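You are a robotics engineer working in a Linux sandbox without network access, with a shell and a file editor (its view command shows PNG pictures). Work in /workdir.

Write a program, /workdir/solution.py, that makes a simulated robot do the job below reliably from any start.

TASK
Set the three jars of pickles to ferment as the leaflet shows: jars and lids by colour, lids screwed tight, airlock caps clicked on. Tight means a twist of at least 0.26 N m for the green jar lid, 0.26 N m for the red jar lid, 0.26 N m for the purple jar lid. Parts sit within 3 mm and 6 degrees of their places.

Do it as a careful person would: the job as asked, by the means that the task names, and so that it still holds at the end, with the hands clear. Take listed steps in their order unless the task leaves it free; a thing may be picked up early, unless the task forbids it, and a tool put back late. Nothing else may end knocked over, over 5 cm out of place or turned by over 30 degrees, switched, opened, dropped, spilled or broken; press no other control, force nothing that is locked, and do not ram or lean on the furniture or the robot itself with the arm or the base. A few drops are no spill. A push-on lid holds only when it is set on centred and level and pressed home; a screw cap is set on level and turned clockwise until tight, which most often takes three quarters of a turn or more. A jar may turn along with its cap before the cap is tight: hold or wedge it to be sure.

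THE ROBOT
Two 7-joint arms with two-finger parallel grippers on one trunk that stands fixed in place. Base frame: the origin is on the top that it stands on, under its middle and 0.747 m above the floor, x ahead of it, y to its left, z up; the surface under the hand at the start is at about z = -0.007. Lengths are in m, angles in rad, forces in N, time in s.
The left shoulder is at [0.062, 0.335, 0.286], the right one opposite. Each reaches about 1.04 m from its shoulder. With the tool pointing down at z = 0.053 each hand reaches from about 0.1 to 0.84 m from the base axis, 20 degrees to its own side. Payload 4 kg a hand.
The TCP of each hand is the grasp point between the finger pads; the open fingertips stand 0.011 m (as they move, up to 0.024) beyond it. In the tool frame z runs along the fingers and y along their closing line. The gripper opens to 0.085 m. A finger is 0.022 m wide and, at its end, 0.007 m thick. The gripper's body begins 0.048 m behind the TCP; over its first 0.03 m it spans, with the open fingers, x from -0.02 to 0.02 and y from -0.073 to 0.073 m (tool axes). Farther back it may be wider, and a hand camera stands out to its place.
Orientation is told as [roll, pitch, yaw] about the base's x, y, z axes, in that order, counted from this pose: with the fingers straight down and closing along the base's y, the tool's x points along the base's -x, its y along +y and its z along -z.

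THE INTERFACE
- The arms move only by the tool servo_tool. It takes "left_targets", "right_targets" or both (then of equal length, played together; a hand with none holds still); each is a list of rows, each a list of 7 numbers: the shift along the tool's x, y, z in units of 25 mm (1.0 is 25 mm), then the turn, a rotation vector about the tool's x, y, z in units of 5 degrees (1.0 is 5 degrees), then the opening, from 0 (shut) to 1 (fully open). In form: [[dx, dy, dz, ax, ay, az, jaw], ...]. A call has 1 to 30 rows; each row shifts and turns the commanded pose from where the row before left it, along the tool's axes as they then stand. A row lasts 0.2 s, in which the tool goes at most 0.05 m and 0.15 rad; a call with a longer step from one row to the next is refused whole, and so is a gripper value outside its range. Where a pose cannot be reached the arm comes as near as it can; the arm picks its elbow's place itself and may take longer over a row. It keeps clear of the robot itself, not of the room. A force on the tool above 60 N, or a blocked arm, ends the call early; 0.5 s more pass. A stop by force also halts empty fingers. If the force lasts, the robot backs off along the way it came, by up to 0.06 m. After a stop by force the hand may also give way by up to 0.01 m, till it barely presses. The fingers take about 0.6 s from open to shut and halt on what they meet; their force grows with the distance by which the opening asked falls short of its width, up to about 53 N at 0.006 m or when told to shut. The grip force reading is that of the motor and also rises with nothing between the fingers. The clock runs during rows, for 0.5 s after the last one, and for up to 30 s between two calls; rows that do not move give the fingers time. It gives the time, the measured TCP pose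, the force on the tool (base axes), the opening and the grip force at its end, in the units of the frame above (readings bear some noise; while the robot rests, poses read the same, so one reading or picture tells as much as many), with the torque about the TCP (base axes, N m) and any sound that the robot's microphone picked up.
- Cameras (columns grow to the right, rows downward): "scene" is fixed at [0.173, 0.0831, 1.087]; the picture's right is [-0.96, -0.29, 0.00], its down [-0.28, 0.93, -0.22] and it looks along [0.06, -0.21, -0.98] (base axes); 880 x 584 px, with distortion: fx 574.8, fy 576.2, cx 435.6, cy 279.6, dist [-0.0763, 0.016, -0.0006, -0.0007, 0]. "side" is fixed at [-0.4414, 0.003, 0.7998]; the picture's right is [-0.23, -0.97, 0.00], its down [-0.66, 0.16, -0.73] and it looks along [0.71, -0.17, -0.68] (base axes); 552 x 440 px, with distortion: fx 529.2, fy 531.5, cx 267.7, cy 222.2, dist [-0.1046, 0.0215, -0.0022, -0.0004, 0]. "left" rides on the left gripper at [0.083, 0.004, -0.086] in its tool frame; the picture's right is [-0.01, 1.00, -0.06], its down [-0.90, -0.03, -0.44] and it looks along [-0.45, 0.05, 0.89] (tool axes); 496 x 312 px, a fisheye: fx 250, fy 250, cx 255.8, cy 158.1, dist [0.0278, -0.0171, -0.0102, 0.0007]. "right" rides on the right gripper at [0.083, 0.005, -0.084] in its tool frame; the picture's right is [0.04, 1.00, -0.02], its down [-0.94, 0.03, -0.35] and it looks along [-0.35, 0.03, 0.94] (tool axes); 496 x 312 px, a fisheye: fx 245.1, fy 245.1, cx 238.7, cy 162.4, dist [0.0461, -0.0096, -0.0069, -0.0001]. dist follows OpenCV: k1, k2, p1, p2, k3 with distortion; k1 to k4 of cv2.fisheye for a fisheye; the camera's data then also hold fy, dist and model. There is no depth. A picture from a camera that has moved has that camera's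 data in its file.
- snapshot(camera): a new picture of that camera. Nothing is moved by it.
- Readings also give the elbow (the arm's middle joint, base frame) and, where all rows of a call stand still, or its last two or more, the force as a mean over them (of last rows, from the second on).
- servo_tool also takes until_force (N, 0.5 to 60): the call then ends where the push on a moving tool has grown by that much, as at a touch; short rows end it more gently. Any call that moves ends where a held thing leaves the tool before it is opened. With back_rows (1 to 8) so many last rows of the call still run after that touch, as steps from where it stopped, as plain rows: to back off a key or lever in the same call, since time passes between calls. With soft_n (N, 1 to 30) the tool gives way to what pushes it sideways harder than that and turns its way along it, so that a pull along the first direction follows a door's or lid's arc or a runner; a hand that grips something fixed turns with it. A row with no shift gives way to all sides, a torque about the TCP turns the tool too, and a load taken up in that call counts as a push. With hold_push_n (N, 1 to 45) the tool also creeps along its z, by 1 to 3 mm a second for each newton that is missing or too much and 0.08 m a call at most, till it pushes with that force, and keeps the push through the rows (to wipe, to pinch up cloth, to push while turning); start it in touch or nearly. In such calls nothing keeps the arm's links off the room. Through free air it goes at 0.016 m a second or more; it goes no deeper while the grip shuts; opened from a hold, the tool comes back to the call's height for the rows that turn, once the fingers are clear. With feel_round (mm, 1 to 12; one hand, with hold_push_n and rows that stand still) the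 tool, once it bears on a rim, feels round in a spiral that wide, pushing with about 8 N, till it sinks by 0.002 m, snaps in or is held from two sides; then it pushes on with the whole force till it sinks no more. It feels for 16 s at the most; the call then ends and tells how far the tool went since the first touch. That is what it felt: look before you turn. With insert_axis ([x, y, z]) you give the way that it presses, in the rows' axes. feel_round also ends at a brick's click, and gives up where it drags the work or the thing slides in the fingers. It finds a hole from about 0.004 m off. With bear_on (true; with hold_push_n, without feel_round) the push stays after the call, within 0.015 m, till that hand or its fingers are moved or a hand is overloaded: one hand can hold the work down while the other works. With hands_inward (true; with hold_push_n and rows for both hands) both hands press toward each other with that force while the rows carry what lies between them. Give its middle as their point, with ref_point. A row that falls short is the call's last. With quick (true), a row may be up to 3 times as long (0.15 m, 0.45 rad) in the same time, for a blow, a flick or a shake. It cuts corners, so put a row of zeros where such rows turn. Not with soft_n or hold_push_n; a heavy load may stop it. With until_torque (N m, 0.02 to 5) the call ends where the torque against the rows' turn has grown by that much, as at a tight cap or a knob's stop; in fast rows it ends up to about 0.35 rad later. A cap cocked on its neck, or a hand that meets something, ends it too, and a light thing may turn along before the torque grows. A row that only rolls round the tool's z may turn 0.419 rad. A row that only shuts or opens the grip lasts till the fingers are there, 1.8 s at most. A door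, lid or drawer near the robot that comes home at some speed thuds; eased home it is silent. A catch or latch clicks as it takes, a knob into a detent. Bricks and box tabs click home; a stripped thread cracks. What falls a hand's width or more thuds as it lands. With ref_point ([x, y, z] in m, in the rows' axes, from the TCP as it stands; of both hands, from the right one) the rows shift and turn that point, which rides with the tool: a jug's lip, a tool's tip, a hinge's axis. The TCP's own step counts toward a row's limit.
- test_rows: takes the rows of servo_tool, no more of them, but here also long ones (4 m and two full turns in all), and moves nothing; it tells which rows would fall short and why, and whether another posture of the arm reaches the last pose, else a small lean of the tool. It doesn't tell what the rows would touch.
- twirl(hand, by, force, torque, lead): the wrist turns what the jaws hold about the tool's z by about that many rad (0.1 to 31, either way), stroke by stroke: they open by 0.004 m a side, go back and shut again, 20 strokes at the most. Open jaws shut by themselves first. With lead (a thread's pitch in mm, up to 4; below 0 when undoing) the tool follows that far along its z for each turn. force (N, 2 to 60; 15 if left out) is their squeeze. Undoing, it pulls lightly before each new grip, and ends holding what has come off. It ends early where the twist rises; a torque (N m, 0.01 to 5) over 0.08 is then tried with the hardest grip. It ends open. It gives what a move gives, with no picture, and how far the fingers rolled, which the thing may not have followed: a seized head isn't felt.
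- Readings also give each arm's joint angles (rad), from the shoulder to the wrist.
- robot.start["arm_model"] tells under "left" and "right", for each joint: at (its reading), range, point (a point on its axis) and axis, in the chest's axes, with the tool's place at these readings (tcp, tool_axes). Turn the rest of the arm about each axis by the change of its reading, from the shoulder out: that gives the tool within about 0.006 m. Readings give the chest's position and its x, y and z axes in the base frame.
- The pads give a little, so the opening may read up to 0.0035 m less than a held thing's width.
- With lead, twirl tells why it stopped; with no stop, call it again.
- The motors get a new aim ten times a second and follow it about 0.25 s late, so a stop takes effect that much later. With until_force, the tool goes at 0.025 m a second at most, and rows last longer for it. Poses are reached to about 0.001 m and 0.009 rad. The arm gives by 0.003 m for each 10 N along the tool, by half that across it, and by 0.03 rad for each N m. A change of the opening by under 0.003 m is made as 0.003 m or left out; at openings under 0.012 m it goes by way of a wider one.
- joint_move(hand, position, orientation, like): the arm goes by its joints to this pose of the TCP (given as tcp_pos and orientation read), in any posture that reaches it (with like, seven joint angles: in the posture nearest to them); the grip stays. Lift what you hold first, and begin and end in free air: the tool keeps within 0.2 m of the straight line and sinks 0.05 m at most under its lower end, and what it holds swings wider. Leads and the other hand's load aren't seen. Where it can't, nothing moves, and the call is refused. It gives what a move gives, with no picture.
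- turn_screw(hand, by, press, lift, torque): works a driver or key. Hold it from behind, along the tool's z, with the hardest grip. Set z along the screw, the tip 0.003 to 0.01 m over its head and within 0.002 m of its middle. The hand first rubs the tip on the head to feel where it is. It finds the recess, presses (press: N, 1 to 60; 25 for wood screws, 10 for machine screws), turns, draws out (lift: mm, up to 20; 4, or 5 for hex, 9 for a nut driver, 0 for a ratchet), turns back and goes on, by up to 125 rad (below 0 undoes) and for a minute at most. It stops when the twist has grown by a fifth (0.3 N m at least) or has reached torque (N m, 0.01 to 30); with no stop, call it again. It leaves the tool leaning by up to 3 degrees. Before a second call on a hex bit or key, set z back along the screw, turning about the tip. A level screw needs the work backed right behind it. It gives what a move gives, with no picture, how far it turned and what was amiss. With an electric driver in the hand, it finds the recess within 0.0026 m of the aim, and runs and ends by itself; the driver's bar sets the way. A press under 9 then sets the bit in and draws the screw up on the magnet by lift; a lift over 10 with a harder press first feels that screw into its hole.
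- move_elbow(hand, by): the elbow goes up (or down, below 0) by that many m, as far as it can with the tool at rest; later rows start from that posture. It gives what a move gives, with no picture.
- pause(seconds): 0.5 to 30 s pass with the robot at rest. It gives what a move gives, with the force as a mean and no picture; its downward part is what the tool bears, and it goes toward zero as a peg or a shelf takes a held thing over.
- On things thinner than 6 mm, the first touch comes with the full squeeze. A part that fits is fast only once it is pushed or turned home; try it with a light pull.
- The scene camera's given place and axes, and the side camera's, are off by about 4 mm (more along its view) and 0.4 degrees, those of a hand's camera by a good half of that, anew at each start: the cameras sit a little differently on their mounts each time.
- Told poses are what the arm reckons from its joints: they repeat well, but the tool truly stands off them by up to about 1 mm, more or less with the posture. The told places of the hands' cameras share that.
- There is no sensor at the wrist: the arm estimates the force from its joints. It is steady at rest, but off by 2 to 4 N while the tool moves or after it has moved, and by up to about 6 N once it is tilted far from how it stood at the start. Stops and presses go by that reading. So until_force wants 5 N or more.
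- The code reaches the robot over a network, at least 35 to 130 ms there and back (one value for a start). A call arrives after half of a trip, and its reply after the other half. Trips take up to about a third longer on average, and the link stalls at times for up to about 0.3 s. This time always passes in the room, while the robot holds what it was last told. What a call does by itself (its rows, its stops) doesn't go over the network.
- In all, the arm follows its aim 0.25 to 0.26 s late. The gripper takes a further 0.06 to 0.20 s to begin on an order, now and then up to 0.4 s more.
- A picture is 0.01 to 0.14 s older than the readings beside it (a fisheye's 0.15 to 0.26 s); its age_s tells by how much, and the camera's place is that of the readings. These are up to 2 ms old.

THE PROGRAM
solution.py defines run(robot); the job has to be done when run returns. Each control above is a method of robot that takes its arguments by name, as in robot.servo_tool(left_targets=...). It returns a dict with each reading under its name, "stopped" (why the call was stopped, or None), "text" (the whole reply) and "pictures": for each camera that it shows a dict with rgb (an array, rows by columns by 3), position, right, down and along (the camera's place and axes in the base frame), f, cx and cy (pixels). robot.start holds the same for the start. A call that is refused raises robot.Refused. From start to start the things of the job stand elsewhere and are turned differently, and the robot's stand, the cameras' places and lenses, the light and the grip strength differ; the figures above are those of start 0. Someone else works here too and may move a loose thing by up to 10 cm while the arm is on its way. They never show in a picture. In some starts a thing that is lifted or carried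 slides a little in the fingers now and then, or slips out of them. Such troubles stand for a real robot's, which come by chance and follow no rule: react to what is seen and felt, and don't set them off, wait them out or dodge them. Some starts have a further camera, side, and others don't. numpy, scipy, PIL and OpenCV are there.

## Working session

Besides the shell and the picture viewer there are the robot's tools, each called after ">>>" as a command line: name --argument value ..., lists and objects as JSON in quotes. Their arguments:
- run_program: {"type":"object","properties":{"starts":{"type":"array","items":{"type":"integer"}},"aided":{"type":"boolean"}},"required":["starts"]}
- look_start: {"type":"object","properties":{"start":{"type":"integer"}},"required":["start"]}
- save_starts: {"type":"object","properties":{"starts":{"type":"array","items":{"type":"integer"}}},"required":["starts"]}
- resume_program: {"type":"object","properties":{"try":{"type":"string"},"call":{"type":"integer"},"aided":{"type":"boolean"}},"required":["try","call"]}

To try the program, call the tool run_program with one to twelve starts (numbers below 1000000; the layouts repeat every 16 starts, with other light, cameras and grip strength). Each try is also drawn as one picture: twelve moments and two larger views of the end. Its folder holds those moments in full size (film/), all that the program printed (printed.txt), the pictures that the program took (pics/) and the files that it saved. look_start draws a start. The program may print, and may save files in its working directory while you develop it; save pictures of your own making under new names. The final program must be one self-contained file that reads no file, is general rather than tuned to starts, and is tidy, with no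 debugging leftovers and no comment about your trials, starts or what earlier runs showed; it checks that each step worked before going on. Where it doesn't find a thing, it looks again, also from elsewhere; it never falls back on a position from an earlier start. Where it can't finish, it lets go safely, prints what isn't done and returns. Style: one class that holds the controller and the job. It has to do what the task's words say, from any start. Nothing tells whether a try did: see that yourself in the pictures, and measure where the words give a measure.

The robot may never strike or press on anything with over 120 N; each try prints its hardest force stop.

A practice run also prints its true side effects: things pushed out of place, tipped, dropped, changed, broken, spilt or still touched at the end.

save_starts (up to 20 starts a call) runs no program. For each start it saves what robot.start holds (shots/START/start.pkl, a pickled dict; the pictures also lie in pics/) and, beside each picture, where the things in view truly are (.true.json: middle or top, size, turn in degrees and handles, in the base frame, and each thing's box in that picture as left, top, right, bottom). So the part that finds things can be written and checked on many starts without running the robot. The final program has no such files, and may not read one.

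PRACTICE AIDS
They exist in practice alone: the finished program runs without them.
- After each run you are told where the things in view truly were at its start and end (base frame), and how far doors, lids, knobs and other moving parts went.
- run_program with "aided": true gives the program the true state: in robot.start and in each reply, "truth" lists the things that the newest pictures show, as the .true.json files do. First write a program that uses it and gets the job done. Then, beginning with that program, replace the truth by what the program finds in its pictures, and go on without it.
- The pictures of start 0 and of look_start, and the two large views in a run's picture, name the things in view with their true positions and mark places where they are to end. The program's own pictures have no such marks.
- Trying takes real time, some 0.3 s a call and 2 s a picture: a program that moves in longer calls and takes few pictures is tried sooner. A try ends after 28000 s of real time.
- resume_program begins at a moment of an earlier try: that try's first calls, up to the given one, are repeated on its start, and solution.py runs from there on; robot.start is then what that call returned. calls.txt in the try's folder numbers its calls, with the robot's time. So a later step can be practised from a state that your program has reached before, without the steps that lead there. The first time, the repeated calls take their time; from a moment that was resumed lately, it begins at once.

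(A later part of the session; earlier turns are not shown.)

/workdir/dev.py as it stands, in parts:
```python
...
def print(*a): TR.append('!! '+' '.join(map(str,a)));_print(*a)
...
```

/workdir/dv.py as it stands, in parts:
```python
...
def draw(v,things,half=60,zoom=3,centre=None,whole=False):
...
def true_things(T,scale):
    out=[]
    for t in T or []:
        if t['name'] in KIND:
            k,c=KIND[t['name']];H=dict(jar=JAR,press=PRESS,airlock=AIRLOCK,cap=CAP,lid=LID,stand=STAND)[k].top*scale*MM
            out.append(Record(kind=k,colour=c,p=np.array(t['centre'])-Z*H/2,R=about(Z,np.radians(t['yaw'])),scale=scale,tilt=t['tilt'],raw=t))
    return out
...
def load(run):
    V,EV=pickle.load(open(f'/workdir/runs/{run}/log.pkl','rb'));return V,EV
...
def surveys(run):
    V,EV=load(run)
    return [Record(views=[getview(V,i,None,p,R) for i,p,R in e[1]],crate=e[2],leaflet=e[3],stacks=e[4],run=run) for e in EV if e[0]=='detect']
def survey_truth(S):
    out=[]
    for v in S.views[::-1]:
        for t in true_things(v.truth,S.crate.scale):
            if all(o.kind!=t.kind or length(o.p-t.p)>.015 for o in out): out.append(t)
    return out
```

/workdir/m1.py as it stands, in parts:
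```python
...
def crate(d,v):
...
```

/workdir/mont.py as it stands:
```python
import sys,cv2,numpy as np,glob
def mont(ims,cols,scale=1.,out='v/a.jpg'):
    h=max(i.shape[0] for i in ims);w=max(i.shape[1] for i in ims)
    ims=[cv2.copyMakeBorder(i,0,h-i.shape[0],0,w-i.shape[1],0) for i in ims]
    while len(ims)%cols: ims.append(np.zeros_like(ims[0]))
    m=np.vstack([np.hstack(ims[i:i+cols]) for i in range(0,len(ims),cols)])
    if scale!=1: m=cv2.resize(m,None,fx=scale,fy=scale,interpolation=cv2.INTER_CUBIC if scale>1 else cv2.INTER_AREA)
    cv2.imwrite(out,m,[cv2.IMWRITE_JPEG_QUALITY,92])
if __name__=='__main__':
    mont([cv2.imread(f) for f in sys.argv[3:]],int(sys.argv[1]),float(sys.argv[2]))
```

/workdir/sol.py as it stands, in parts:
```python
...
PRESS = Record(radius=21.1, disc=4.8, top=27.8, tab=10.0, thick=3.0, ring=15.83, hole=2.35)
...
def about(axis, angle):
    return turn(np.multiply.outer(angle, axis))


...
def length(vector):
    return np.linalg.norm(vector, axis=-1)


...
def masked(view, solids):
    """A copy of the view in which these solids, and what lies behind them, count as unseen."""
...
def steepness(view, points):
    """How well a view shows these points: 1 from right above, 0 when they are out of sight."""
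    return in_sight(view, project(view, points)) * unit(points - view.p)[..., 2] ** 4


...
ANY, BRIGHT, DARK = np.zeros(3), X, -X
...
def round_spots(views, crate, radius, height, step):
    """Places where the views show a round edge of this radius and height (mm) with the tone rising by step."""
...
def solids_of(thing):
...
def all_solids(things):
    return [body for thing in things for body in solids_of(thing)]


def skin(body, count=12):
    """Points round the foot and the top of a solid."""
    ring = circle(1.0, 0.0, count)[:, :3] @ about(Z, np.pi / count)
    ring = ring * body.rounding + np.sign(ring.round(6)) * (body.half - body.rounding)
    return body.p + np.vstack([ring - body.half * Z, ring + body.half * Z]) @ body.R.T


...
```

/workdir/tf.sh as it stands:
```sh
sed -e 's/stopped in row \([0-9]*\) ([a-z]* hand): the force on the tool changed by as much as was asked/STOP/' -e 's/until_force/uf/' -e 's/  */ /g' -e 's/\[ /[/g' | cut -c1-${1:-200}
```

```bash
cd /workdir && n=$(grep -n 'hand was stopped' runs/011_start37/trace.txt | cut -d: -f1); sed -n "$((n-16)),$((n+6))p" runs/011_start37/trace.txt | sh tf.sh 260; grep -n 'found None press\|!!' runs/011_start37/trace.txt | sh tf.sh 200; cat runs/011_start37/printed.txt | cut -c1-300
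```

```text
 measure 77 [56] press [356.3 74.3 88.9] tilt[0. 0.] yaw6.2 sc0.966 su0.99 se1.00 | err[0.3 0.3 -0.1] tilt0 yaw-174.0 moved [0.6 -0. 0. ]
 248 t384.1 servo l [356.2 74.2 155.6] F [1.5 -0.5 0.4] w14.0
 INSPECT press [0.6 -0. 0. ]
PICK press None [432.2 -66.5 -9.5] left [180. 0.] cost0.2 direct
 249 t385.5 servo l [355.9 74.5 155. ] F [1.2 -0.4 0.8] w24.0
 250 t391.7 joint l [407.3 -29.7 219.5] F [-0.2 -0.4 -0.4] w24.0 dq0.04
 251 t396.8 joint l [487.8 -87.9 85.7] F [-0.1 -0.6 1.8] w24.0 dq0.07
 254 t399.0 servo l [431.8 -66.8 85.5] F [0.9 -0.4 0.9] w24.0
 measure 78 [57, 58] press [432.1 -66.7 3.9] tilt[0. 0.] yaw159.8 sc0.966 su0.95 se1.00 | err[0.1 0.3 -0.1] tilt0 yaw-20.0 moved [-0.1 -0.2 -0.1]
 257 t400.9 servo l [431.7 -66.3 75.8] F [-0.3 -0.8 0.7] w24.0
 258 t403.5 servo l [432.3 -66.8 25. ] F [1.3 -0.3 0.6] w24.0 uf=7
 259 t404.9 servo l [432.3 -66.7 25.1] F [1.2 -0.2 0.7] w6.0
 measure_held 79 [59] press [432. -66.7 4. ] tilt[0.1 -0.1] yaw159.7 sc0.973 su0.86 se0.48 | err[0. 0.3 -0. ] tilt0 yaw-20.0 moved [-0.1 -0.1 0. ]
 LOAD press [432.1 -66.6 3.9] tilt[0.1 -0.1] yaw159.8 sc0.966 su0.95 se1.00 | err[0.1 0.4 -0.1] tilt0 yaw-20.0
 262 t406.8 servo l [432.1 -66.3 31.1] F [0.9 -0.4 0.6] w6.0
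 263 t408.1 servo l [432. -66.7 91.2] F [0.8 -0.3 -0.7] w0.0 stopped in row 4 (left hand): the held thing left the tool
!! red jar, press: the hand was stopped on its way
 264 t409.3 servo l [432. -66.8 91.2] F [0.8 -0.3 -0.5] w14.0
 265 t410.4 servo l [431.7 -66.8 123.3] F [1.2 -1.1 -0.6] w14.0
 266 t411.2 servo l [432.2 -66.7 133.3] F [1.4 -1.5 -0.1] w14.0
 267 t412.9 servo l [432. -66.4 133. ] F [1.4 -1. -0.3] w85.2
 268 t414.8 joint l [322.8 50.1 245.2] F [0.5 -1.5 -0.2] w85.2 dq0.07
 271 t417.9 joint l [513.1 69.6 244.9] F [0.5 -0.6 0.8] w85.2 dq0.04
116: found None press [432.2 -66.5 3.9] tilt[0. 0.] yaw160.1 sc0.966 su0.93 se0.97 | err[0.2 0.5 -0.1] tilt0 yaw-20.0
117: found None press [607.5 9.9 4. ] tilt[0. 0.] yaw90.8 sc0.966 su0.92 se1.00 | err[0.5 0.9 -0. ] tilt0 yaw-89.0
118: found None press [603.6 -80.8 4.2] tilt[0. 0.] yaw70.7 sc0.966 su0.93 se0.96 | err[-0.4 0.2 0.2] tilt0 yaw70.0
271:!! red jar, press: the hand was stopped on its way
348: found None press [431.4 -66.5 4.1] tilt[0. 0.] yaw154.4 sc0.966 su0.96 se0.92 | err[0.4 0.5 0.1] tilt0 yaw-26.0
390:!! purple jar, press: it was not found
464: found None press [607.5 9.5 4.4] tilt[0. 0.] yaw90.9 sc0.966 su0.96 se1.00 | err[0.5 0.5 0.4] tilt0 yaw-89.0
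red jar, press: the hand was stopped on its way
purple jar, press: it was not found
parts [5, 5, 5] calls 796 pics 169 cpu 54
```

```bash
cd /workdir && cat > s1.py <<'E'
from dv import *
for run in sorted(glob.glob('runs/'+sys.argv[1])):
    V,EV=load(run[5:]);first=None
    for k,e in enumerate(EV):
        if e[0]!='measure_held': continue
        i=e[2][0][0];v=V[i];p,R=v['pose'];th=e[3]
        T=[t for t in true_things(v['truth'],th.scale) if t.kind==th.kind]
        if not T: first=None;continue
        t=min(T,key=lambda t:length(t.p-th.p));c=(np.array(t.raw['centre'])-p)@R
        new=v['tag'].endswith('pick') and not (EV[k-1][0]=='measure_held')
        if new: first=(c,t.tilt);continue
        if first is None: continue
        d=(c-first[0])*1e3
        if np.abs(d).max()>1.9 or (abs(t.tilt-first[1])>=2 and first[1]<45): print(run[5:],k,th.kind,v['tag'][11:],'call',v['call'],d.round(1),first[1],t.tilt)
E
python3 s1.py '011*'
```

```text
(no output)
```

```bash
cd /workdir && sed -i "s/new=v\['tag'\].endswith('pick') and/new=e[1]=='pick' and/" s1.py && python3 s1.py '011*'; cat d4.py; sed -n '340,356p' runs/011_start37/trace.txt | sh tf.sh 160
```

```text
011_start28 200 cap check_load call 804 [-0.5 -0.1 -0.2] 0 2
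011_start28 202 cap check_load call 808 [-0.5  0.6  0.2] 0 2
011_start28 203 cap check_load call 816 [-0.2  0.8 -0.6] 0 5
011_start28 205 cap check_load call 820 [-0.6  0.4 -0.2] 0 4
011_start29 251 cap check_load call 792 [ 0.2  0.1 -0.3] 0 2
011_start29 253 cap check_load call 796 [ 0.5 -0.8 -0.4] 0 2
011_start29 254 cap check_load call 804 [ 0.  -0.5  0.6] 0 2
011_start29 256 cap check_load call 808 [ 0.9 -0.9 -0.4] 0 2
011_start29 257 cap check_load call 819 [ 0.2 -0.4  0.5] 0 2
011_start31 136 press check_load call 366 [ 0.7  2.6 -0.7] 0 0
011_start31 138 press check_load call 370 [ 0.2  1.6 -0. ] 0 2
011_start33 462 press check_load call 972 [0.7 0.3 3.7] 0 0
011_start33 463 press check_load call 980 [1.1 0.3 3.3] 0 0
011_start33 465 press check_load call 984 [ 0.1 -0.   3.5] 0 0
011_start33 466 press check_load call 993 [ 0.8 -0.   3.3] 0 0
011_start33 468 press check_load call 997 [0.3 0.7 3.4] 0 0
011_start36 134 airlock check_load call 552 [-0.2  0.4  0.2] 0 2
011_start37 67 jar check_load call 203 [-0.3 -0.   3.8] 0 0
011_start37 69 jar check_load call 207 [-0.5 -0.5  3.5] 0 0
011_start38 130 airlock check_load call 525 [-0.5 -1.4 -0.1] 0 2
011_start38 132 airlock check_load call 529 [-0.3 -2.4 -0.4] 0 2
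011_start42 67 jar check_load call 204 [1.  0.6 2.9] 0 0
011_start42 69 jar check_load call 208 [0.6 0.7 3.5] 0 0
011_start42 144 cap check_load call 617 [-0.2 -0.7 -0.3] 0 3
011_start42 146 cap check_load call 621 [-0.4 -0.7 -0.4] 0 3
011_start42 147 cap check_load call 629 [-0.4 -0.4 -0.1] 0 3
011_start42 149 cap check_load call 633 [-0.8 -0.6 -0.5] 0 3
from dv import *;import sol
from multiprocessing import Pool
def one(run):
  out=[]
  for S in surveys(run):
    T=survey_truth(S);t0=time.time();sol.DEBUG=[];s=run[9:]
    L=find_loose([v for v in S.views if v.cam!='scene'],S.crate,[S.crate,S.leaflet]+[p for k in S.stacks for p in k.parts]);last=None
    for o,vac in sol.DEBUG:
        if not vac or o.kind==last=='stand': continue
        if o.kind!=last: s+=' |'+o.kind[0];last=o.kind;nf=0
        H=dict(jar=JAR,press=PRESS,airlock=AIRLOCK,cap=CAP,lid=LID,stand=STAND)[o.kind].top;c=placed(o,H/2*Z)
        t=min([t for t in T if t.kind==o.kind] or T,key=lambda t:length(t.raw['centre']-c));d=length(t.raw['centre']-c)*1e3
        if d<8 and t.colour==o.colour:
            dy=abs(np.degrees(wrap(heading(o.R[:,0])-heading(t.R[:,0]),np.pi/2 if o.kind=='jar' else np.pi)))*(o.kind in('jar','press','stand'))
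            s+=f' {o.edge*100:.0f}/{o.support*100:.0f}'+(f'(d{d:.0f})' if d>2.5 else '')+(f'(y{dy:.0f})' if dy>4 else '')
        elif nf<1 or o.score>.3: nf+=1;s+=f' X{o.edge*100:.0f}/{o.support*100:.0f}'+('' if upright(o) else 'L')
    out.append(s+' %.0fs'%(time.time()-t0))
  return '\n'.join(out)
if __name__=='__main__':
    cv2.setNumThreads(1)
    for s in Pool(2).imap(one,[os.path.basename(p) for a in sys.argv[1:] for p in sorted(glob.glob('runs/'+a))]): print(s,flush=True)
 measure 124 [62, 61, 60] airlock [498.9 159.6 4.4] tilt[54.1 18.8] yaw19.2 sc0.966 su0.26 se0.88 | err[-172.1 165.6 -13.6] tilt0 yaw-172.0 moved [-1.6 -0.9 0. 
 measure 125 [65, 74, 66, 63, 64] airlock [837.8 66.9 4.4] tilt[-39.6 41.4] yaw133.7 sc0.966 su0.22 se1.00 | err[8.8 60.9 -13.6] tilt0 yaw-166.0 moved [-0.2 -0.
 found green lid [471. -142. 4.6] tilt[0. 0.] yaw6.2 sc0.966 su0.95 se1.00 | err[1. 0. -0.4] tilt0 yaw-3.0
 found purple lid [780.5 -54.2 5.1] tilt[0. 0.] yaw6.2 sc0.966 su0.90 se1.00 | err[0.5 0.8 0.1] tilt0 yaw-78.0
 found red lid [373.1 -190.2 4.6] tilt[0. 0.] yaw6.2 sc0.966 su0.83 se0.95 | err[0.1 -0.2 -0.4] tilt0 yaw10.0
 found None cap [690.8 179.3 -3.7] tilt[0. 0.] yaw6.2 sc0.966 su0.94 se0.98 | err[-0.2 0.3 0.3] tilt0 yaw-57.0
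 found None cap [759.4 186.2 -3.8] tilt[0. 0.] yaw6.2 sc0.966 su0.91 se1.00 | err[0.4 0.2 0.2] tilt0 yaw20.0
 found None cap [832.5 157.4 -3.9] tilt[0. 0.] yaw6.2 sc0.966 su0.89 se1.00 | err[0.5 0.4 0.1] tilt0 yaw-166.0
 found None press [431.4 -66.5 4.1] tilt[0. 0.] yaw154.4 sc0.966 su0.96 se0.92 | err[0.4 0.5 0.1] tilt0 yaw-26.0
 found None stand [802.8 81.1 0.5] tilt[0. 0.] yaw162.8 sc0.966 su0.94 se0.88 | err[1.8 1.1 0.5] tilt0 yaw-17.0
 found None airlock [671.7 -5.9 18.2] tilt[0. 0.] yaw6.2 sc0.966 su0.89 se1.00 | err[0.7 0.1 0.2] tilt0 yaw-172.0
 found None airlock [828.7 6.6 17.9] tilt[0. 0.] yaw6.2 sc0.966 su0.77 se0.95 | err[-0.3 0.6 -0.1] tilt0 yaw-166.0
 found None airlock [867.2 -67.2 17.9] tilt[0. 0.] yaw6.2 sc0.966 su0.72 se0.95 | err[0.2 0.8 -0.1] tilt0 yaw115.0
 319 t497.1 joint r [404. 72.1 155.3] F [-0.5 -1.1 1.2] w85.2 dq0.00
 measure 126 [75] press [449.7 81.4 88.9] tilt[0. 0.] yaw12.5 sc0.966 su0.17 se1.00 | err[93.7 7.4 -0.1] tilt0 yaw-174.0 moved [-3.8 -2.5 -0. ]
 322 t499.2 servo r [453.6 83.8 154.7] F [-3. -0.5 0.8] w85.2
 INSPECT press None
```

```bash
cd /workdir && sed -n '391,424p' runs/011_start33/trace.txt | sh tf.sh 200; echo ...; sed -n '520,536p' runs/011_start33/trace.txt | sh tf.sh 200;  echo ...; sed -n '1090,1109p' runs/011_start33/trace.txt | sh tf.sh 200
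```

```text
PICK press None [377.9 -366.7 -1.7] right [0. 0.] cost0.1 direct
 341 t569.6 servo r [416.5 -111.1 163. ] F [0.2 -0.8 0.3] w23.7
 342 t577.7 joint r [410. -328.6 219.6] F [-0.2 -0.7 0.6] w23.7 dq0.06
 343 t583.0 joint r [429. -396.9 92.7] F [0.4 -0.2 2.2] w23.7 dq0.04
 346 t585.3 servo r [377.3 -366.5 93.1] F [0.9 -1.1 0.7] w23.7
 measure 131 [77, 78] press [377.9 -366.8 11.5] tilt[0. 0.] yaw-32.2 sc0.931 su0.95 se1.00 moved [0.1 -0.1 0.2]
 349 t587.5 servo r [377.3 -366.5 82. ] F [-0.4 -0.1 1.9] w23.7
 350 t590.1 servo r [377.6 -366.9 32.3] F [-0.8 -0.2 1.5] w23.7 uf=7
 351 t591.6 servo r [377.6 -366.9 32.5] F [-0.7 -0.2 1.6] w5.7
 measure_held 132 [79] press [377.9 -366.9 11.6] tilt[-0. 0.] yaw-32.6 sc0.938 su0.85 se0.45 moved [0.1 0.1 0. ]
 LOAD press [377.8 -367. 11.5] tilt[0. 0.] yaw-32.3 sc0.931 su0.95 se1.00
 354 t593.7 servo r [378.1 -366.8 38.9] F [-0.9 -0.1 1.3] w5.7
 355 t594.9 servo r [377.8 -366.5 99.2] F [-0.9 -0.5 0. ] w5.7
 measure_held 133 [80] press [377.6 -366.1 78.3] tilt[-1.3 0.8] yaw-32.6 sc0.938 su0.64 se0.45 moved [-0. 0.2 0.3]
 LOAD press [377.8 -366.6 77.9] tilt[0. 0.] yaw-32.3 sc0.931 su0.95 se1.00
 358 t597.6 joint r [377.6 -364.8 139.5] F [-0.3 0.1 0.3] w5.7 dq0.02
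 359 t601.9 joint r [327.8 -28.3 173.5] F [0.3 -1.2 0.8] w5.7 dq0.02
 measure_held 134 [81] press [328.1 -28.9 152.6] tilt[-1.5 1.3] yaw-42.9 sc0.938 su0.65 se0.44 | err[0.1 0.1 0.6] tilt0 yaw137.0 moved [0.2 -0.4 0.1]
 LOAD press [328.1 -28.9 152.4] tilt[-0.1 0.1] yaw-42.6 sc0.931 su0.95 se1.00 | err[0.1 0.1 0.4] tilt0 yaw137.0
 measure 135 [81] jar [277.7 18. 56.9] tilt[0. 0.] yaw-42.8 sc0.931 su1.00 se1.00 | err[0.7 1. -0.1] tilt0 yaw45.0 moved [0.1 0.1 -0. ]
 362 t604.5 servo r [277.2 18.3 173.7] F [0.1 -0.6 0.9] w5.7
 363 t605.5 servo r [277.3 18.2 154.6] F [0.6 1.2 1.9] w5.7
 measure_held 136 [82] press [277.2 18.5 134.5] tilt[-1.4 1.3] yaw-43.1 sc0.938 su0.62 se0.46 | err[-0.8 1.5 1.5] tilt0 yaw137.0 moved [-0.2 0.1 0.5]
 LOAD press [277.6 18. 133.9] tilt[-0.1 0.1] yaw-42.8 sc0.931 su0.95 se1.00 | err[-0.4 1. 0.9] tilt0 yaw137.0
 366 t608.0 servo r [277.1 18.1 146.4] F [-1.6 -0.2 2.4] w5.7
 367 t612.1 servo r [278. 18.5 114.1] F [-0.9 -0.7 1.9] w5.7 uf=8 STOP
 short 0.6 insert
 368 t613.9 servo r [277.9 18.4 114.1] F [-1. -1. 2.1] w11.7
 369 t614.9 servo r [277.1 17.7 146. ] F [-0.3 0.1 -0.9] w13.5
 370 t616.1 joint r [311.9 -16.2 162.5] F [-0.3 1.1 -0.4] w14.1 dq0.02
 measure 137 [83] press [273.5 21.9 92.5] tilt[0. 0.] yaw-48.7 sc0.931 su0.22 se1.00 | err[-35.5 36.9 -41.5] tilt15 yaw141.0 moved [-4.3 3.9 0. ]
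 373 t618.4 servo r [277.4 18.3 162.8] F [-1.3 -0.6 0.3] w14.4
 INSPECT press None
!! green jar, press: it does not sit in its place
...
 LOAD press [366.3 -271.6 77.6] tilt[0.1 -0.2] yaw39.6 sc0.931 su0.93 se1.00
 446 t727.1 joint l [317.2 -130.1 163.9] F [-0.4 0.8 1.8] w5.7 dq0.02
 447 t730.2 joint l [225.7 65.1 173.5] F [0.3 1.9 -0.4] w5.7 dq0.01
 measure_held 186 [104] press [225.4 65.8 152.2] tilt[0.4 -0. ] yaw137.0 sc0.944 su0.70 se0.45 | err[0.4 0.8 0.2] tilt0 yaw137.0 moved [-0.1 -0.1 -0.3]
 LOAD press [225.5 65.1 152.3] tilt[0.2 0.1] yaw137.0 sc0.931 su0.93 se1.00 | err[0.5 0.1 0.3] tilt0 yaw137.0
 measure 187 [104] jar [278. 19.1 56.9] tilt[0. 0.] yaw-42.8 sc0.931 su0.26 se1.00 | err[9. -5.9 2.9] tilt67 yaw47.0 moved [0.2 1.1 -0. ]
 450 t733.0 servo l [278.1 18.2 174.1] F [0.5 1.9 0. ] w5.7
 451 t734.0 servo l [277.8 18.1 154.4] F [1.4 2.3 1. ] w5.7
 measure_held 188 [105] press [277.4 19.1 133.7] tilt[0.3 0. ] yaw137.0 sc0.944 su0.56 se0.45 | err[0.4 0.1 -0.3] tilt0 yaw137.0 moved [0. -0. -0.]
 LOAD press [277.4 18.4 133.5] tilt[0.2 0.1] yaw137.0 sc0.931 su0.93 se1.00 | err[0.4 -0.6 -0.5] tilt0 yaw137.0
 454 t736.4 servo l [277.9 18. 147.7] F [0.6 1.6 0.6] w5.7
 455 t739.5 servo l [277.8 17.6 126.1] F [-1. 1.8 2. ] w5.7 uf=8 STOP
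 456 t740.8 servo l [278.2 16.8 125.9] F [-1.3 1.5 3.4] w5.7 uf=8 STOP
 short 12.1 insert
 457 t742.6 servo l [278.1 17.1 126. ] F [0.2 2.3 2.7] w5.7 uf=18 STOP
 short 12.2 insert 18
 458 t744.4 servo l [277.4 18.6 185.6] F [0.4 1.5 1.2] w5.7
...
 LOAD press [211.5 -78.1 77.4] tilt[-0.2 -0.1] yaw85.8 sc0.931 su0.98 se1.00
 877 t1444.0 joint l [230.5 -78.1 138.8] F [-2. 0.8 0.4] w5.7 dq0.03
 878 t1446.7 joint l [294.6 -0. 173.7] F [-0.6 0.6 3.1] w5.7 dq0.01
 measure_held 406 [201] press [294.8 0.3 153. ] tilt[0.1 0.1] yaw136.5 sc0.937 su0.59 se0.46 | err[0.8 0.3 1. ] tilt0 yaw137.0 moved [-0.1 -0. 0.3]
 LOAD press [294.7 -0.1 152.6] tilt[0.1 0.1] yaw136.8 sc0.931 su0.98 se1.00 | err[0.7 -0.1 0.6] tilt0 yaw137.0
 measure 407 [201] jar [349.1 -47.3 56.9] tilt[0. 0.] yaw-45.8 sc0.931 su1.00 se1.00 | err[1.1 -0.3 -0.1] tilt0 yaw-133.0 moved [2. -0.3 -0. ]
 881 t1449.3 servo l [349.4 -47.1 172.8] F [-1. 3.2 1.2] w5.7
 882 t1450.3 servo l [349.4 -47.2 154.2] F [-0.4 2. 1.4] w5.7
 measure_held 408 [202] press [349.6 -47. 133.9] tilt[0.1 0.1] yaw136.9 sc0.937 su0.59 se0.46 | err[0.6 -0. 0.9] tilt0 yaw137.0 moved [-0.1 -0.1 0.5]
 LOAD press [349.5 -47.4 133.3] tilt[-0. 0.2] yaw137.2 sc0.931 su0.98 se1.00 | err[0.5 -0.4 0.3] tilt0 yaw137.0
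 885 t1452.7 servo l [349.4 -47.5 146.9] F [-2.5 4. 3.2] w5.7
 886 t1457.0 servo l [349.2 -47.5 114.1] F [-0.2 2.7 1.9] w5.7 uf=8 STOP
 short 0.6 insert
 887 t1458.4 servo l [349.1 -47.4 114.1] F [-0.3 2.3 1.3] w13.2
 888 t1459.5 servo l [349.4 -47.4 146. ] F [-0.1 1.8 -2.1] w13.2
 889 t1460.7 joint l [312.5 -12.9 162.5] F [-2.1 1.5 1.1] w14.1 dq0.02
 measure 409 [203] press [348.8 -44.9 92.5] tilt[0. 0.] yaw-36.0 sc0.931 su0.24 se1.00 | err[7.8 -36.9 -5.5] tilt34 yaw145.0 moved [-0.3 2.4 0. ]
 892 t1463.0 servo l [350. -47.5 161.7] F [-1.8 1.6 0.5] w14.1
 INSPECT press None
!! red jar, press: it does not sit in its place
```

```bash
cd /workdir && for n in 28 29 30 31 33 36 37 38 40 42; do echo "== $n $(grep -m1 -o 'LOAD press.*' runs/011_start$n/trace.txt | grep -o 'sc[0-9.]*')"; awk '/PICK/{k=$2} k=="press" && /short.*insert/{getline a; getline b; if (a !~ /uf=|until/) print $0 "|" a "|" b}' runs/011_start$n/trace.txt | sh tf.sh 150 | head -3; done; grep -h -B2 'INSPECT' runs/011_start*/trace.txt | grep measure | awk '{print $4, $0}' | sed -e 's/^\([a-z]*\).*su\([0-9.]*\).*/\1 \2/' | sort | awk '{a[$1]=a[$1]" "$2} END{for(k in a) print k, a[k]}'
```

```text
== 28 sc0.949
 short -0.7 insert| 243 t369.8 servo r [293.7 -89.3 110.1] F [-1. 3.4 1. ] w13.7| 244 t370.8 servo r [294.2 -89.6 142.3] F [-2.8 0.6 1.8] w14.1
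 short -0.1 insert| 276 t413.2 servo r [363.5 -157.5 110.4] F [-0.8 -0.3 0.7] w13.7| 277 t414.2 servo r [363.5 -157.6 142.6] F [-1.9 -0.8 0.1] w14.1
 short 0.2 insert| 337 t497.2 servo l [431.6 -224.4 110.8] F [-1.3 -2.5 0.3] w13.7| 338 t498.1 servo l [431.2 -225. 143. ] F [0.1 0.5 0.9] w14.1
== 29 sc0.941
 short -0.3 insert| 432 t711.8 servo r [265.5 12. 113.1] F [-0.4 0.8 0.5] w13.6| 433 t712.8 servo r [265.2 12.3 145.6] F [-1.6 1.4 -1.3] w14.1
 short 0.9 insert| 466 t755.3 servo l [338.9 -52. 114.1] F [-0.5 1.7 1.5] w13.6| 467 t756.5 servo l [338.4 -52.2 146.1] F [-1.7 0.2 -0.3] w14.1
 short 0.3 insert| 525 t844.9 servo l [411.4 -115.1 113.2] F [-0.4 0.7 0.6] w13.6| 526 t846.2 servo l [411.5 -115.3 145.7] F [0. -0.7 -0.9] w14.1
== 30 sc0.983
 short -0.0 insert| 240 t386.6 servo r [278.7 57.3 115.4] F [0.5 -0.6 1.1] w14.9| 241 t387.8 servo r [278.8 56.6 148.5] F [1.3 -1.4 -0.4] w14.9
 short 1.5 insert 18| 278 t446.8 servo l [380.3 56.1 115.7] F [-0.7 0. 1.1] w13.9| 279 t448.2 servo l [380.1 56. 150.1] F [1. -3.4 -1.5] w13.9
 short -0.5 insert| 311 t495.0 servo l [477.5 57.9 116.1] F [1.2 -1.2 1.9] w13.9| 312 t496.1 servo l [474.2 57.4 148. ] F [0.4 1.8 1.4] w13.9
== 31 sc0.906
 short -0.7 insert| 304 t483.3 servo r [368.7 81.3 103.3] F [-0.5 -0.3 0.7] w13.6| 305 t484.3 servo r [368.5 80.8 135. ] F [-0.3 -0.7 -1.4] w14.1
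 short 0.3 insert| 337 t522.2 servo r [461.2 88.6 103.9] F [1.1 1.6 0.8] w13.6| 338 t523.1 servo r [461.5 88.6 135.7] F [0.2 -0.5 -2.1] w14.1
 short 0.7 insert| 373 t570.5 servo l [553.5 95.3 104. ] F [0.5 1.4 0.9] w13.6| 374 t571.7 servo l [555.4 95.9 136. ] F [1.7 2. -0.1] w14.1
== 33 sc0.931
 short 0.6 insert| 368 t613.9 servo r [277.9 18.4 114.1] F [-1. -1. 2.1] w11.7| 369 t614.9 servo r [277.1 17.7 146. ] F [-0.3 0.1 -0.9] w13.5
 short 0.6 insert| 887 t1458.4 servo l [349.1 -47.4 114.1] F [-0.3 2.3 1.3] w13.2| 888 t1459.5 servo l [349.4 -47.4 146. ] F [-0.1 1.8 -2.1] w13.2
 short 33.5 insert| 975 t1608.7 servo r [350.9 -52.6 145. ] F [2.2 -0.1 9.4] w5.7 hold_push_n=10 feel_round=5 the right tool went since the first touc
== 36 sc1.008
 short -0.3 insert| 237 t396.2 servo l [354.9 -72.8 117.7] F [-0.9 0.3 2.8] w14.1| 238 t397.3 servo l [354.4 -72.3 150.8] F [-0.5 0.2 -1. ] w14.1
 short 0.5 insert| 272 t441.9 servo r [429.3 -144.9 119.3] F [0.3 -0.1 -0.8] w14.1| 273 t443.0 servo r [431.6 -146.5 152. ] F [-0.3 -0.1 -0.4] w14.1
 short 0.3 insert| 335 t539.8 servo l [500.8 -214.3 119.4] F [-0.2 0.2 2.1] w14.1| 336 t540.8 servo l [498.7 -212.5 151. ] F [1.2 -0.1 0.5] w14.1
== 37 sc0.966
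 short -0.2 insert| 243 t380.0 servo l [355.9 74.1 110.2] F [1.8 -1.5 0. ] w14.0| 244 t381.0 servo l [355.6 74.8 142.7] F [1. 0.2 0. ] w14.0
 short -0.4 insert| 350 t531.4 servo r [453.6 83.6 110. ] F [-1. 0.1 0.3] w14.0| 351 t532.3 servo r [453.7 84. 141.7] F [0.1 0.7 0.6] w14.0
 short -0.1 insert| 439 t665.8 servo l [551.4 95. 109.6] F [0.1 -0.1 -0.1] w14.0| 440 t667.0 servo l [551.2 95. 142.4] F [1.2 -0.7 0. ] w14.0
== 38 sc0.921
 short 0.5 insert| 241 t375.2 servo r [328.9 40.8 106.4] F [2.2 -0.8 0.1] w13.4| 242 t376.2 servo r [329.1 40.6 138.1] F [1.4 -1.2 -0.5] w14.1
 short -0.0 insert| 275 t420.9 servo l [423.7 29.1 105.9] F [-0.2 -0.7 2. ] w13.4| 276 t421.9 servo l [423.1 29.3 137.7] F [0. -0.5 1.2] w14.1
 short 1.0 insert| 310 t460.1 servo l [516. 21.4 109.7] F [0.6 -0.4 0.8] w13.4| 311 t461.0 servo l [515.7 21.6 139.2] F [-0.8 0.1 0.3] w14.1
== 40 sc0.929
 short 0.0 insert| 239 t363.6 servo r [348.6 -89.2 107.9] F [1.7 1.7 3. ] w13.3| 240 t364.6 servo r [348.3 -88.8 140.1] F [0.6 0.7 0. ] w14.1
 short -0.1 insert| 272 t402.5 servo r [419.9 -153.7 109. ] F [0.7 0.3 0.7] w12.9| 273 t403.5 servo r [421.3 -155.2 140. ] F [-0.1 0.6 -0.8] w14.1
 short -0.1 insert| 329 t473.6 servo r [488.9 -215.8 107.7] F [0.7 0.7 0.2] w13.3| 330 t474.6 servo r [488.7 -215.7 139.7] F [1.4 1.1 -1.3] w14.1
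== 42 sc0.931
 short 0.2 insert| 244 t401.3 servo l [295.7 -111.2 110.4] F [1.6 -0.9 1.7] w12.9| 245 t402.3 servo l [295.5 -110.7 142.3] F [1.3 0. -0.7] w13.5
 short -0.2 insert| 279 t457.0 servo r [367.7 -175.7 110.8] F [0.1 -0.5 1. ] w13.2| 280 t458.7 servo r [369.6 -177.5 142.3] F [1.1 0.3 -0.9] w14.1
 short -0.3 insert| 340 t556.6 servo l [434. -239.6 109.8] F [1.2 1.5 1.5] w13.2| 341 t557.5 servo l [434.1 -239.4 141.9] F [1.5 -0.8 -1. ] w14.1
jar  0.22 0.22 0.24 0.26 0.93 0.94 0.95 0.95 0.96 0.96 0.96 0.96 0.98 0.98 0.98 0.98 0.98 0.99 0.99 0.99 0.99 0.99 0.99 0.99 0.99 1.00 1.00 1.00 1.00 1.00 1.00 1.00 1.00 1.00
press  0.17 0.20 0.22 0.24 0.25 0.27 0.27 0.30 0.35 0.86 0.90 0.92 0.94 0.95 0.95 0.95 0.95 0.97 0.97 0.97 0.98 0.98 0.98 0.98 0.98 0.98 0.98 0.98 0.98 0.98 0.99 0.99 0.99 0.99 0.99 0.99
cap  0.04 0.24 0.61 0.73 0.76 0.80 0.82 0.83 0.84 0.84 0.85 0.85 0.86 0.87 0.87 0.90 0.91 0.95 0.95 0.96 0.97 0.97 0.98 0.98 0.98 0.98 0.98 0.99 1.00
lid  0.82 0.88 0.89 0.90 0.90 0.91 0.92 0.92 0.94 0.94 0.94 0.95 0.95 0.95 0.95 0.95 0.95 0.95 0.96 0.96 0.97 0.97 0.97 0.97 0.98 0.98 1.00
airlock  0.83 0.91 0.94 0.94 0.95 0.95 0.95 0.95 0.96 0.96 0.96 0.96 0.96 0.97 0.97 0.98 0.98 0.98 0.98 0.98 0.99 0.99 0.99 1.00 1.00 1.00 1.00
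```

```bash
cd /workdir && python3 d4.py '011*' 2>&1 | cut -c1-260
```

```text
28 |j 85/87 76/96 76/84 X15/13 |l 91/80 82/85 88/79 X27/20 |c 100/94 100/89 96/87 X29/28 |p 92/95 89/96 90/94 X14/17 |s 76/77 |a 91/98 85/92 81/92 X30/28L 13s
28 |j X10/5 |l X28/18 |c 99/86 X41/29 |p X13/22 |s 84/78 |a X31/24L 9s
29 |j 77/85 73/80 66/80 X13/17 |l 93/91 90/84 76/98 X27/24 |c 100/90 95/83 89/88 X42/31 |p 95/99 85/92 81/82 X13/15 |s 89/86 |a 88/97 84/93 82/93 X39/25L 14s
29 |j 69/75 63/76 57/80 X23/24 |l 95/96 90/73 71/76 X28/23 |c 100/95 98/82 95/84 X39/34 |p 98/99 82/88 77/83 X16/15 |s 74/95 |a 83/95 86/91 88/88 X28/43 11s
29 |j 70/88 64/85 59/70 X20/23 |l 88/93 72/93 93/63 X30/23 |c 99/86 95/85 96/76 X40/26 |p 93/98 90/87 83/84 X18/20 |s 79/84 |a 91/97 87/98 86/89 X34/59L 12s
29 |j X20/28 |l X29/24 |c 100/99 95/100 95/100 X51/40 |p X18/17 |s 87/94 |a X33/38L 10s
30 |j 76/84 69/88 71/85 X17/15 |l 97/89 93/85 88/85 |c 100/95 100/92 92/97 X44/33 |p 96/97 95/96 89/95 X11/19 |s 84/81 |a 89/96 91/91 87/93 X34/23L 14s
31 |j 74/83 70/76 70/74 X17/29 |l 93/78 89/72 98/63 X12/14 |c 100/92 100/90 100/90 X43/28 |p 87/89 83/89 78/87 X12/22 |s 85/79 |a 85/86 86/81 82/85 X23/27L 15s
31 |j 76/78 66/76 X12/21 |l 93/82 87/79 98/62 X9/13 |c 100/90 97/85 99/84 X43/34 |p 90/93 84/87 68/78 X19/21 |s 75/78 |a 77/83 84/73 67/81 X38/30L 12s
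33 |j 74/78 64/76 61/70 X22/30 |l 99/73 86/80 88/77 X30/22 |c 99/83 95/78 85/85 X54/36 |p 90/94 78/96 78/92 X16/26 |s X74/80 |a 86/98 88/92 63/82 X25/19L 13s
33 |j 75/76 59/72 52/71 X23/49 |l 96/67 86/66 86/66 X25/14 |c 92/90 94/79 85/81 X41/24 |p 77/94 75/91 67/81 X15/21 |s X79/87 |a 63/93 63/81 56/82 X38/60L 10s
33 |j X18/22 |l 89/78 84/71 91/60 X26/14 |c 99/91 99/87 89/87 X42/22 |p 89/90 76/92 74/91 X14/11 |s X80/78 |a 78/95 63/79 60/74 X29/41L 11s
33 |j X20/16 |l 88/71 87/71 95/57 X28/18 |c 99/81 97/83 88/78 X46/26 |p 84/90 78/92 79/84 X18/26 |s X79/75 |a 79/93 72/82 59/75 X40/45L 9s
33 |j X16/31 |l 89/81 88/81 77/92 X24/17 |c 96/81 96/77 88/67 X49/29 |p 84/93 72/88 71/72 X15/26 |s X93/77 |a 79/86 70/86 64/92 X45/47L 11s
33 |j X21/29 |l 98/67 88/72 87/69 X30/21 |c 97/85 98/84 97/79 X55/38 |p 76/91 68/81 70/78 X13/18 |s X74/79 |a 86/99 88/93 70/88 X42/44L 9s
33 |j X17/18 |l 90/78 90/74 88/64 X26/13 |c 98/76 95/71 89/75 X49/26 |p 82/93 77/81 73/80 X16/28 |s X78/81 |a 82/92 76/91 76/90 X39/38L 10s
33 |j X11/18 |l 87/78 86/70 95/61 X28/18 |c 100/85 100/83 94/80 X52/28 |p 88/89 X14/24 |s X80/84 |a 90/98 91/94 77/95 X36/38L 10s
36 |j 77/94 74/90 76/84 X20/27 |l 99/97 93/96 75/93 X30/26 |c 100/99 92/97 90/98 X42/30 |p 92/96 89/94 80/92 X15/19 |s 79/94 |a 87/95 84/98 84/97 X31/25L 13s
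37 |j 87/93 81/89 78/91 X20/25 |l 93/94 94/93 91/81 |c 100/94 93/98 89/97 X36/28 |p 90/93 89/92 83/93 X14/16 |s 84/90 |a 70/91 70/87 52/77 X32/22L 14s
37 |j X18/20 |l 93/95 93/90 95/83 |c 99/94 99/91 100/89 X36/22 |p 83/96 X14/17 |s 82/94 |a 76/89 59/77 54/72 X24/30L 11s
37 |j X21/29 |l 91/93 95/78 91/81 |c 99/95 100/94 91/89 X35/27 |p 88/96 X16/16 |s 78/95 |a 64/83 57/84 58/77 X26/28L 10s
38 |j 71/91 69/82 59/82 X17/17 |l 95/94 89/89 85/78 X31/22 |c 100/89 99/79 83/80 X40/28 |p 91/96 88/91 68/89 X11/24 |s 84/76 |a 86/96 85/85 82/81 X31/36L 14s
40 |j 78/86 75/89 61/79 X11/16 |l 90/85 83/89 99/74 X30/19 |c 100/93 100/85 90/93 X37/30 |p 90/96 90/94 88/93 X9/18 |s 85/87 |a 87/89 73/84 73/84 75/74 X33/25L 13s
42 |j 84/92 75/84 69/85 X23/48 |l 96/94 99/89 92/84 X30/24 |c 100/87 87/97 90/85 X41/26 |p 95/93 94/92 86/93 X18/26 |s 85/89 |a 95/94 92/94 82/97 X30/32L 13s
```

```bash
cd /workdir && cat > s2.py <<'E'
from dv import *;import sol
sol.DEBUG=[]
S=surveys('011_start37')[1];T=survey_truth(S)
th=Record(kind='press',colour=None,p=np.array([.6075,.0095,S.crate.p[2]]),R=about(Z,np.pi/2),scale=S.crate.scale)
fixed=[S.leaflet]+[p for k in S.stacks for p in k.parts]
vs=[masked(v,all_solids(fixed)) for v in S.views]
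pts=np.vstack([skin(b) for b in solids_of(th)])
print([round(steepness(v,pts).mean(),2) for v in vs])
print(round_spots(vs,S.crate,PRESS.radius,PRESS.disc,BRIGHT)[:14])
mont([draw(v,th,zoom=1,whole=True) for v in vs],4)
E
python3 s2.py; cat mont.py
```

```text
[np.float64(0.21), np.float64(0.6), np.float64(0.12), np.float64(0.0), np.float64(0.0), np.float64(0.33), np.float64(0.0), np.float64(0.0), np.float64(0.0), np.float64(0.0), np.float64(0.0), np.float64(0.24), np.float64(0.5), np.float64(0.45), np.float64(0.29)]
[[ 0.431 -0.067 -0.   ]
 [ 0.84   0.069 -0.   ]
 [ 0.778  0.088 -0.   ]
 [ 0.869  0.06  -0.   ]
 [ 0.759  0.145 -0.   ]
 [ 0.839  0.118 -0.   ]
 [ 0.394  0.159 -0.   ]
 [ 0.747  0.098 -0.   ]
 [ 0.786  0.138 -0.   ]
 [ 0.608  0.008 -0.   ]
 [ 0.519  0.122 -0.   ]
 [ 0.889  0.108 -0.   ]
 [ 0.728  0.155 -0.   ]
 [ 0.816  0.123 -0.   ]]
import sys,cv2,numpy as np,glob
def mont(ims,cols,scale=1.,out='v/a.jpg'):
    h=max(i.shape[0] for i in ims);w=max(i.shape[1] for i in ims)
    ims=[cv2.copyMakeBorder(i,0,h-i.shape[0],0,w-i.shape[1],0) for i in ims]
    while len(ims)%cols: ims.append(np.zeros_like(ims[0]))
    m=np.vstack([np.hstack(ims[i:i+cols]) for i in range(0,len(ims),cols)])
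    if scale!=1: m=cv2.resize(m,None,fx=scale,fy=scale,interpolation=cv2.INTER_CUBIC if scale>1 else cv2.INTER_AREA)
    cv2.imwrite(out,m,[cv2.IMWRITE_JPEG_QUALITY,92])
if __name__=='__main__':
    mont([cv2.imread(f) for f in sys.argv[3:]],int(sys.argv[1]),float(sys.argv[2]))
```

View /workdir/v/a.jpg

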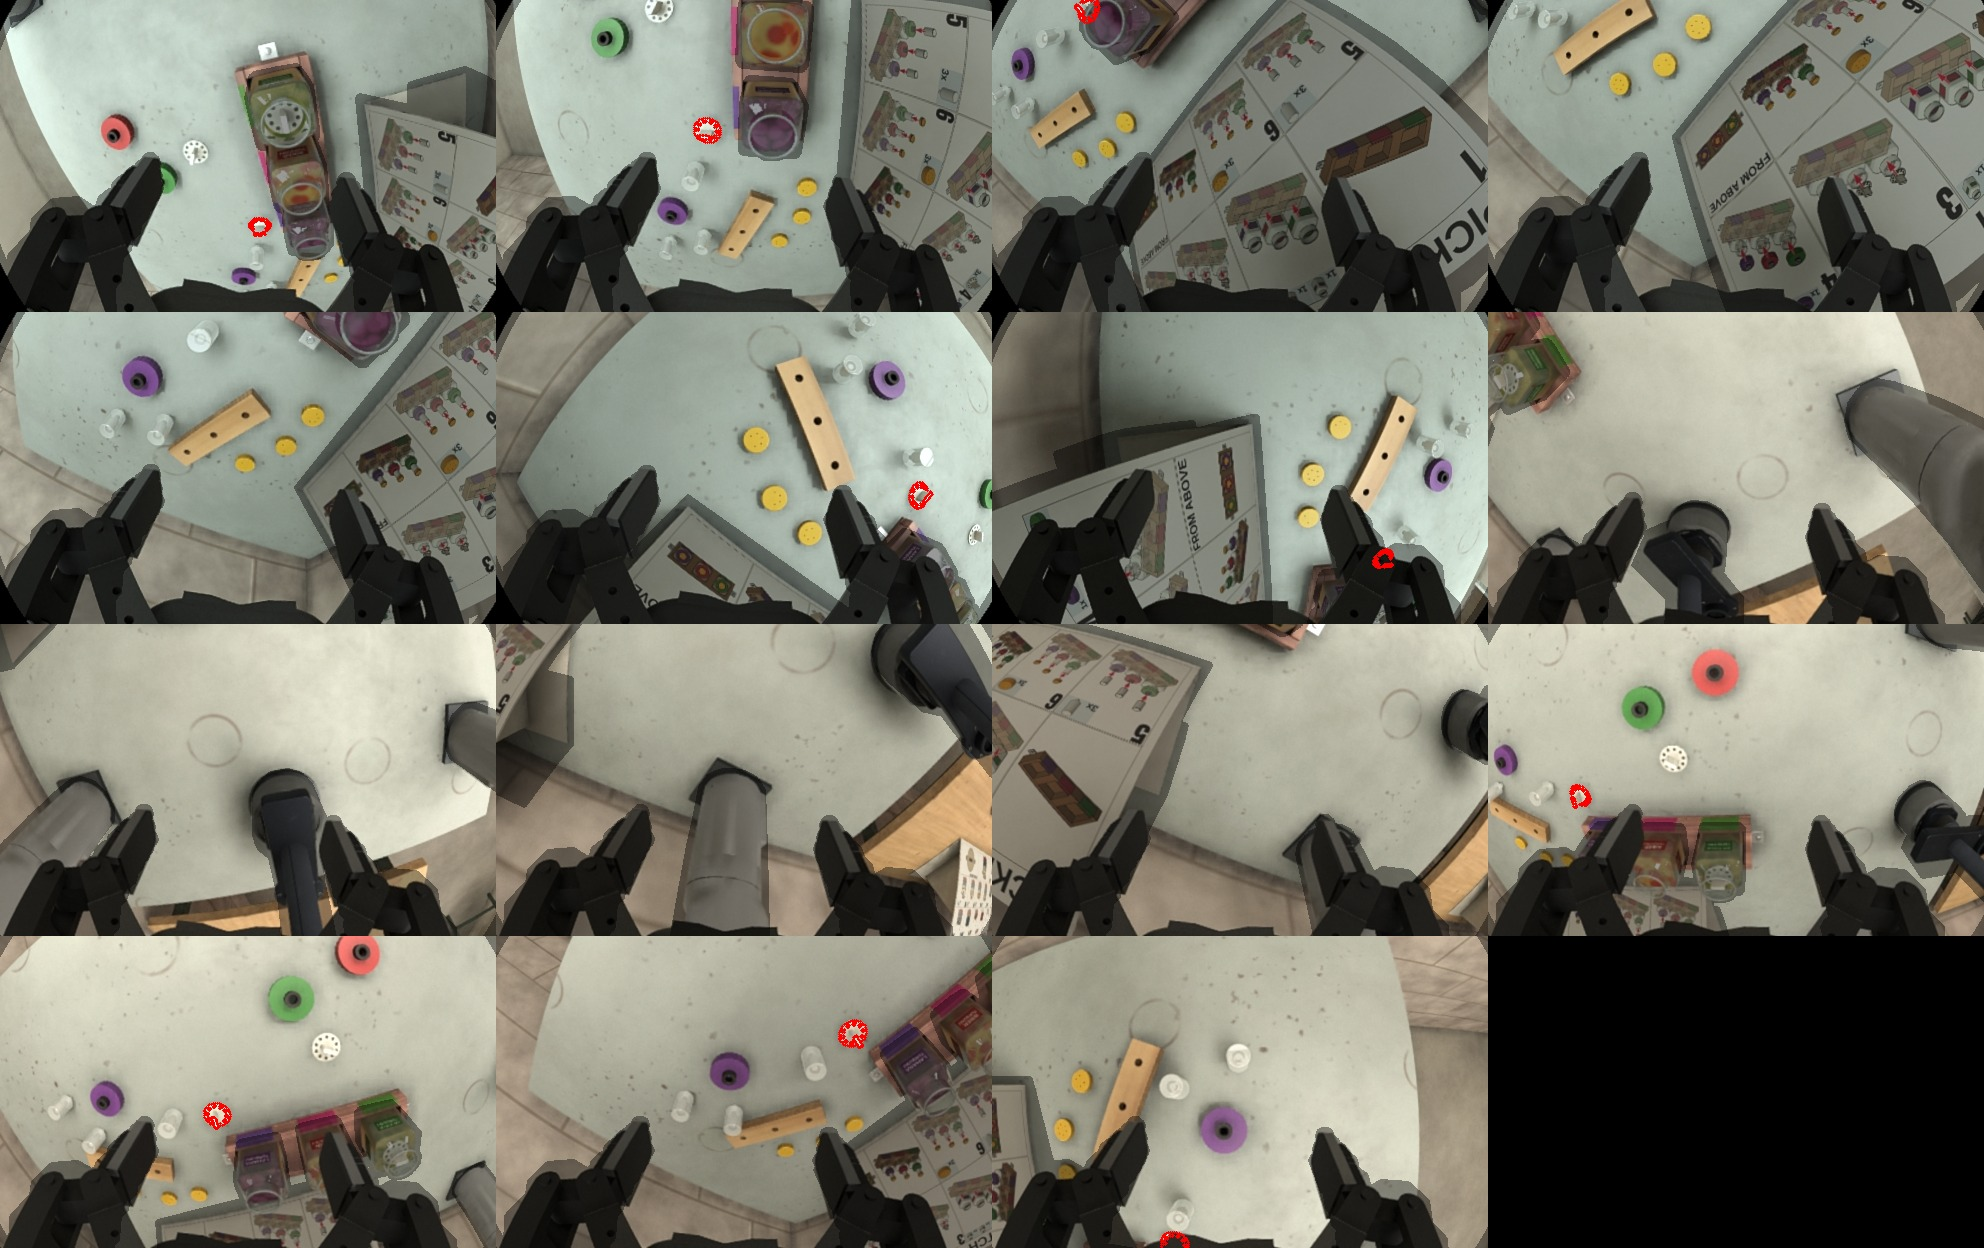

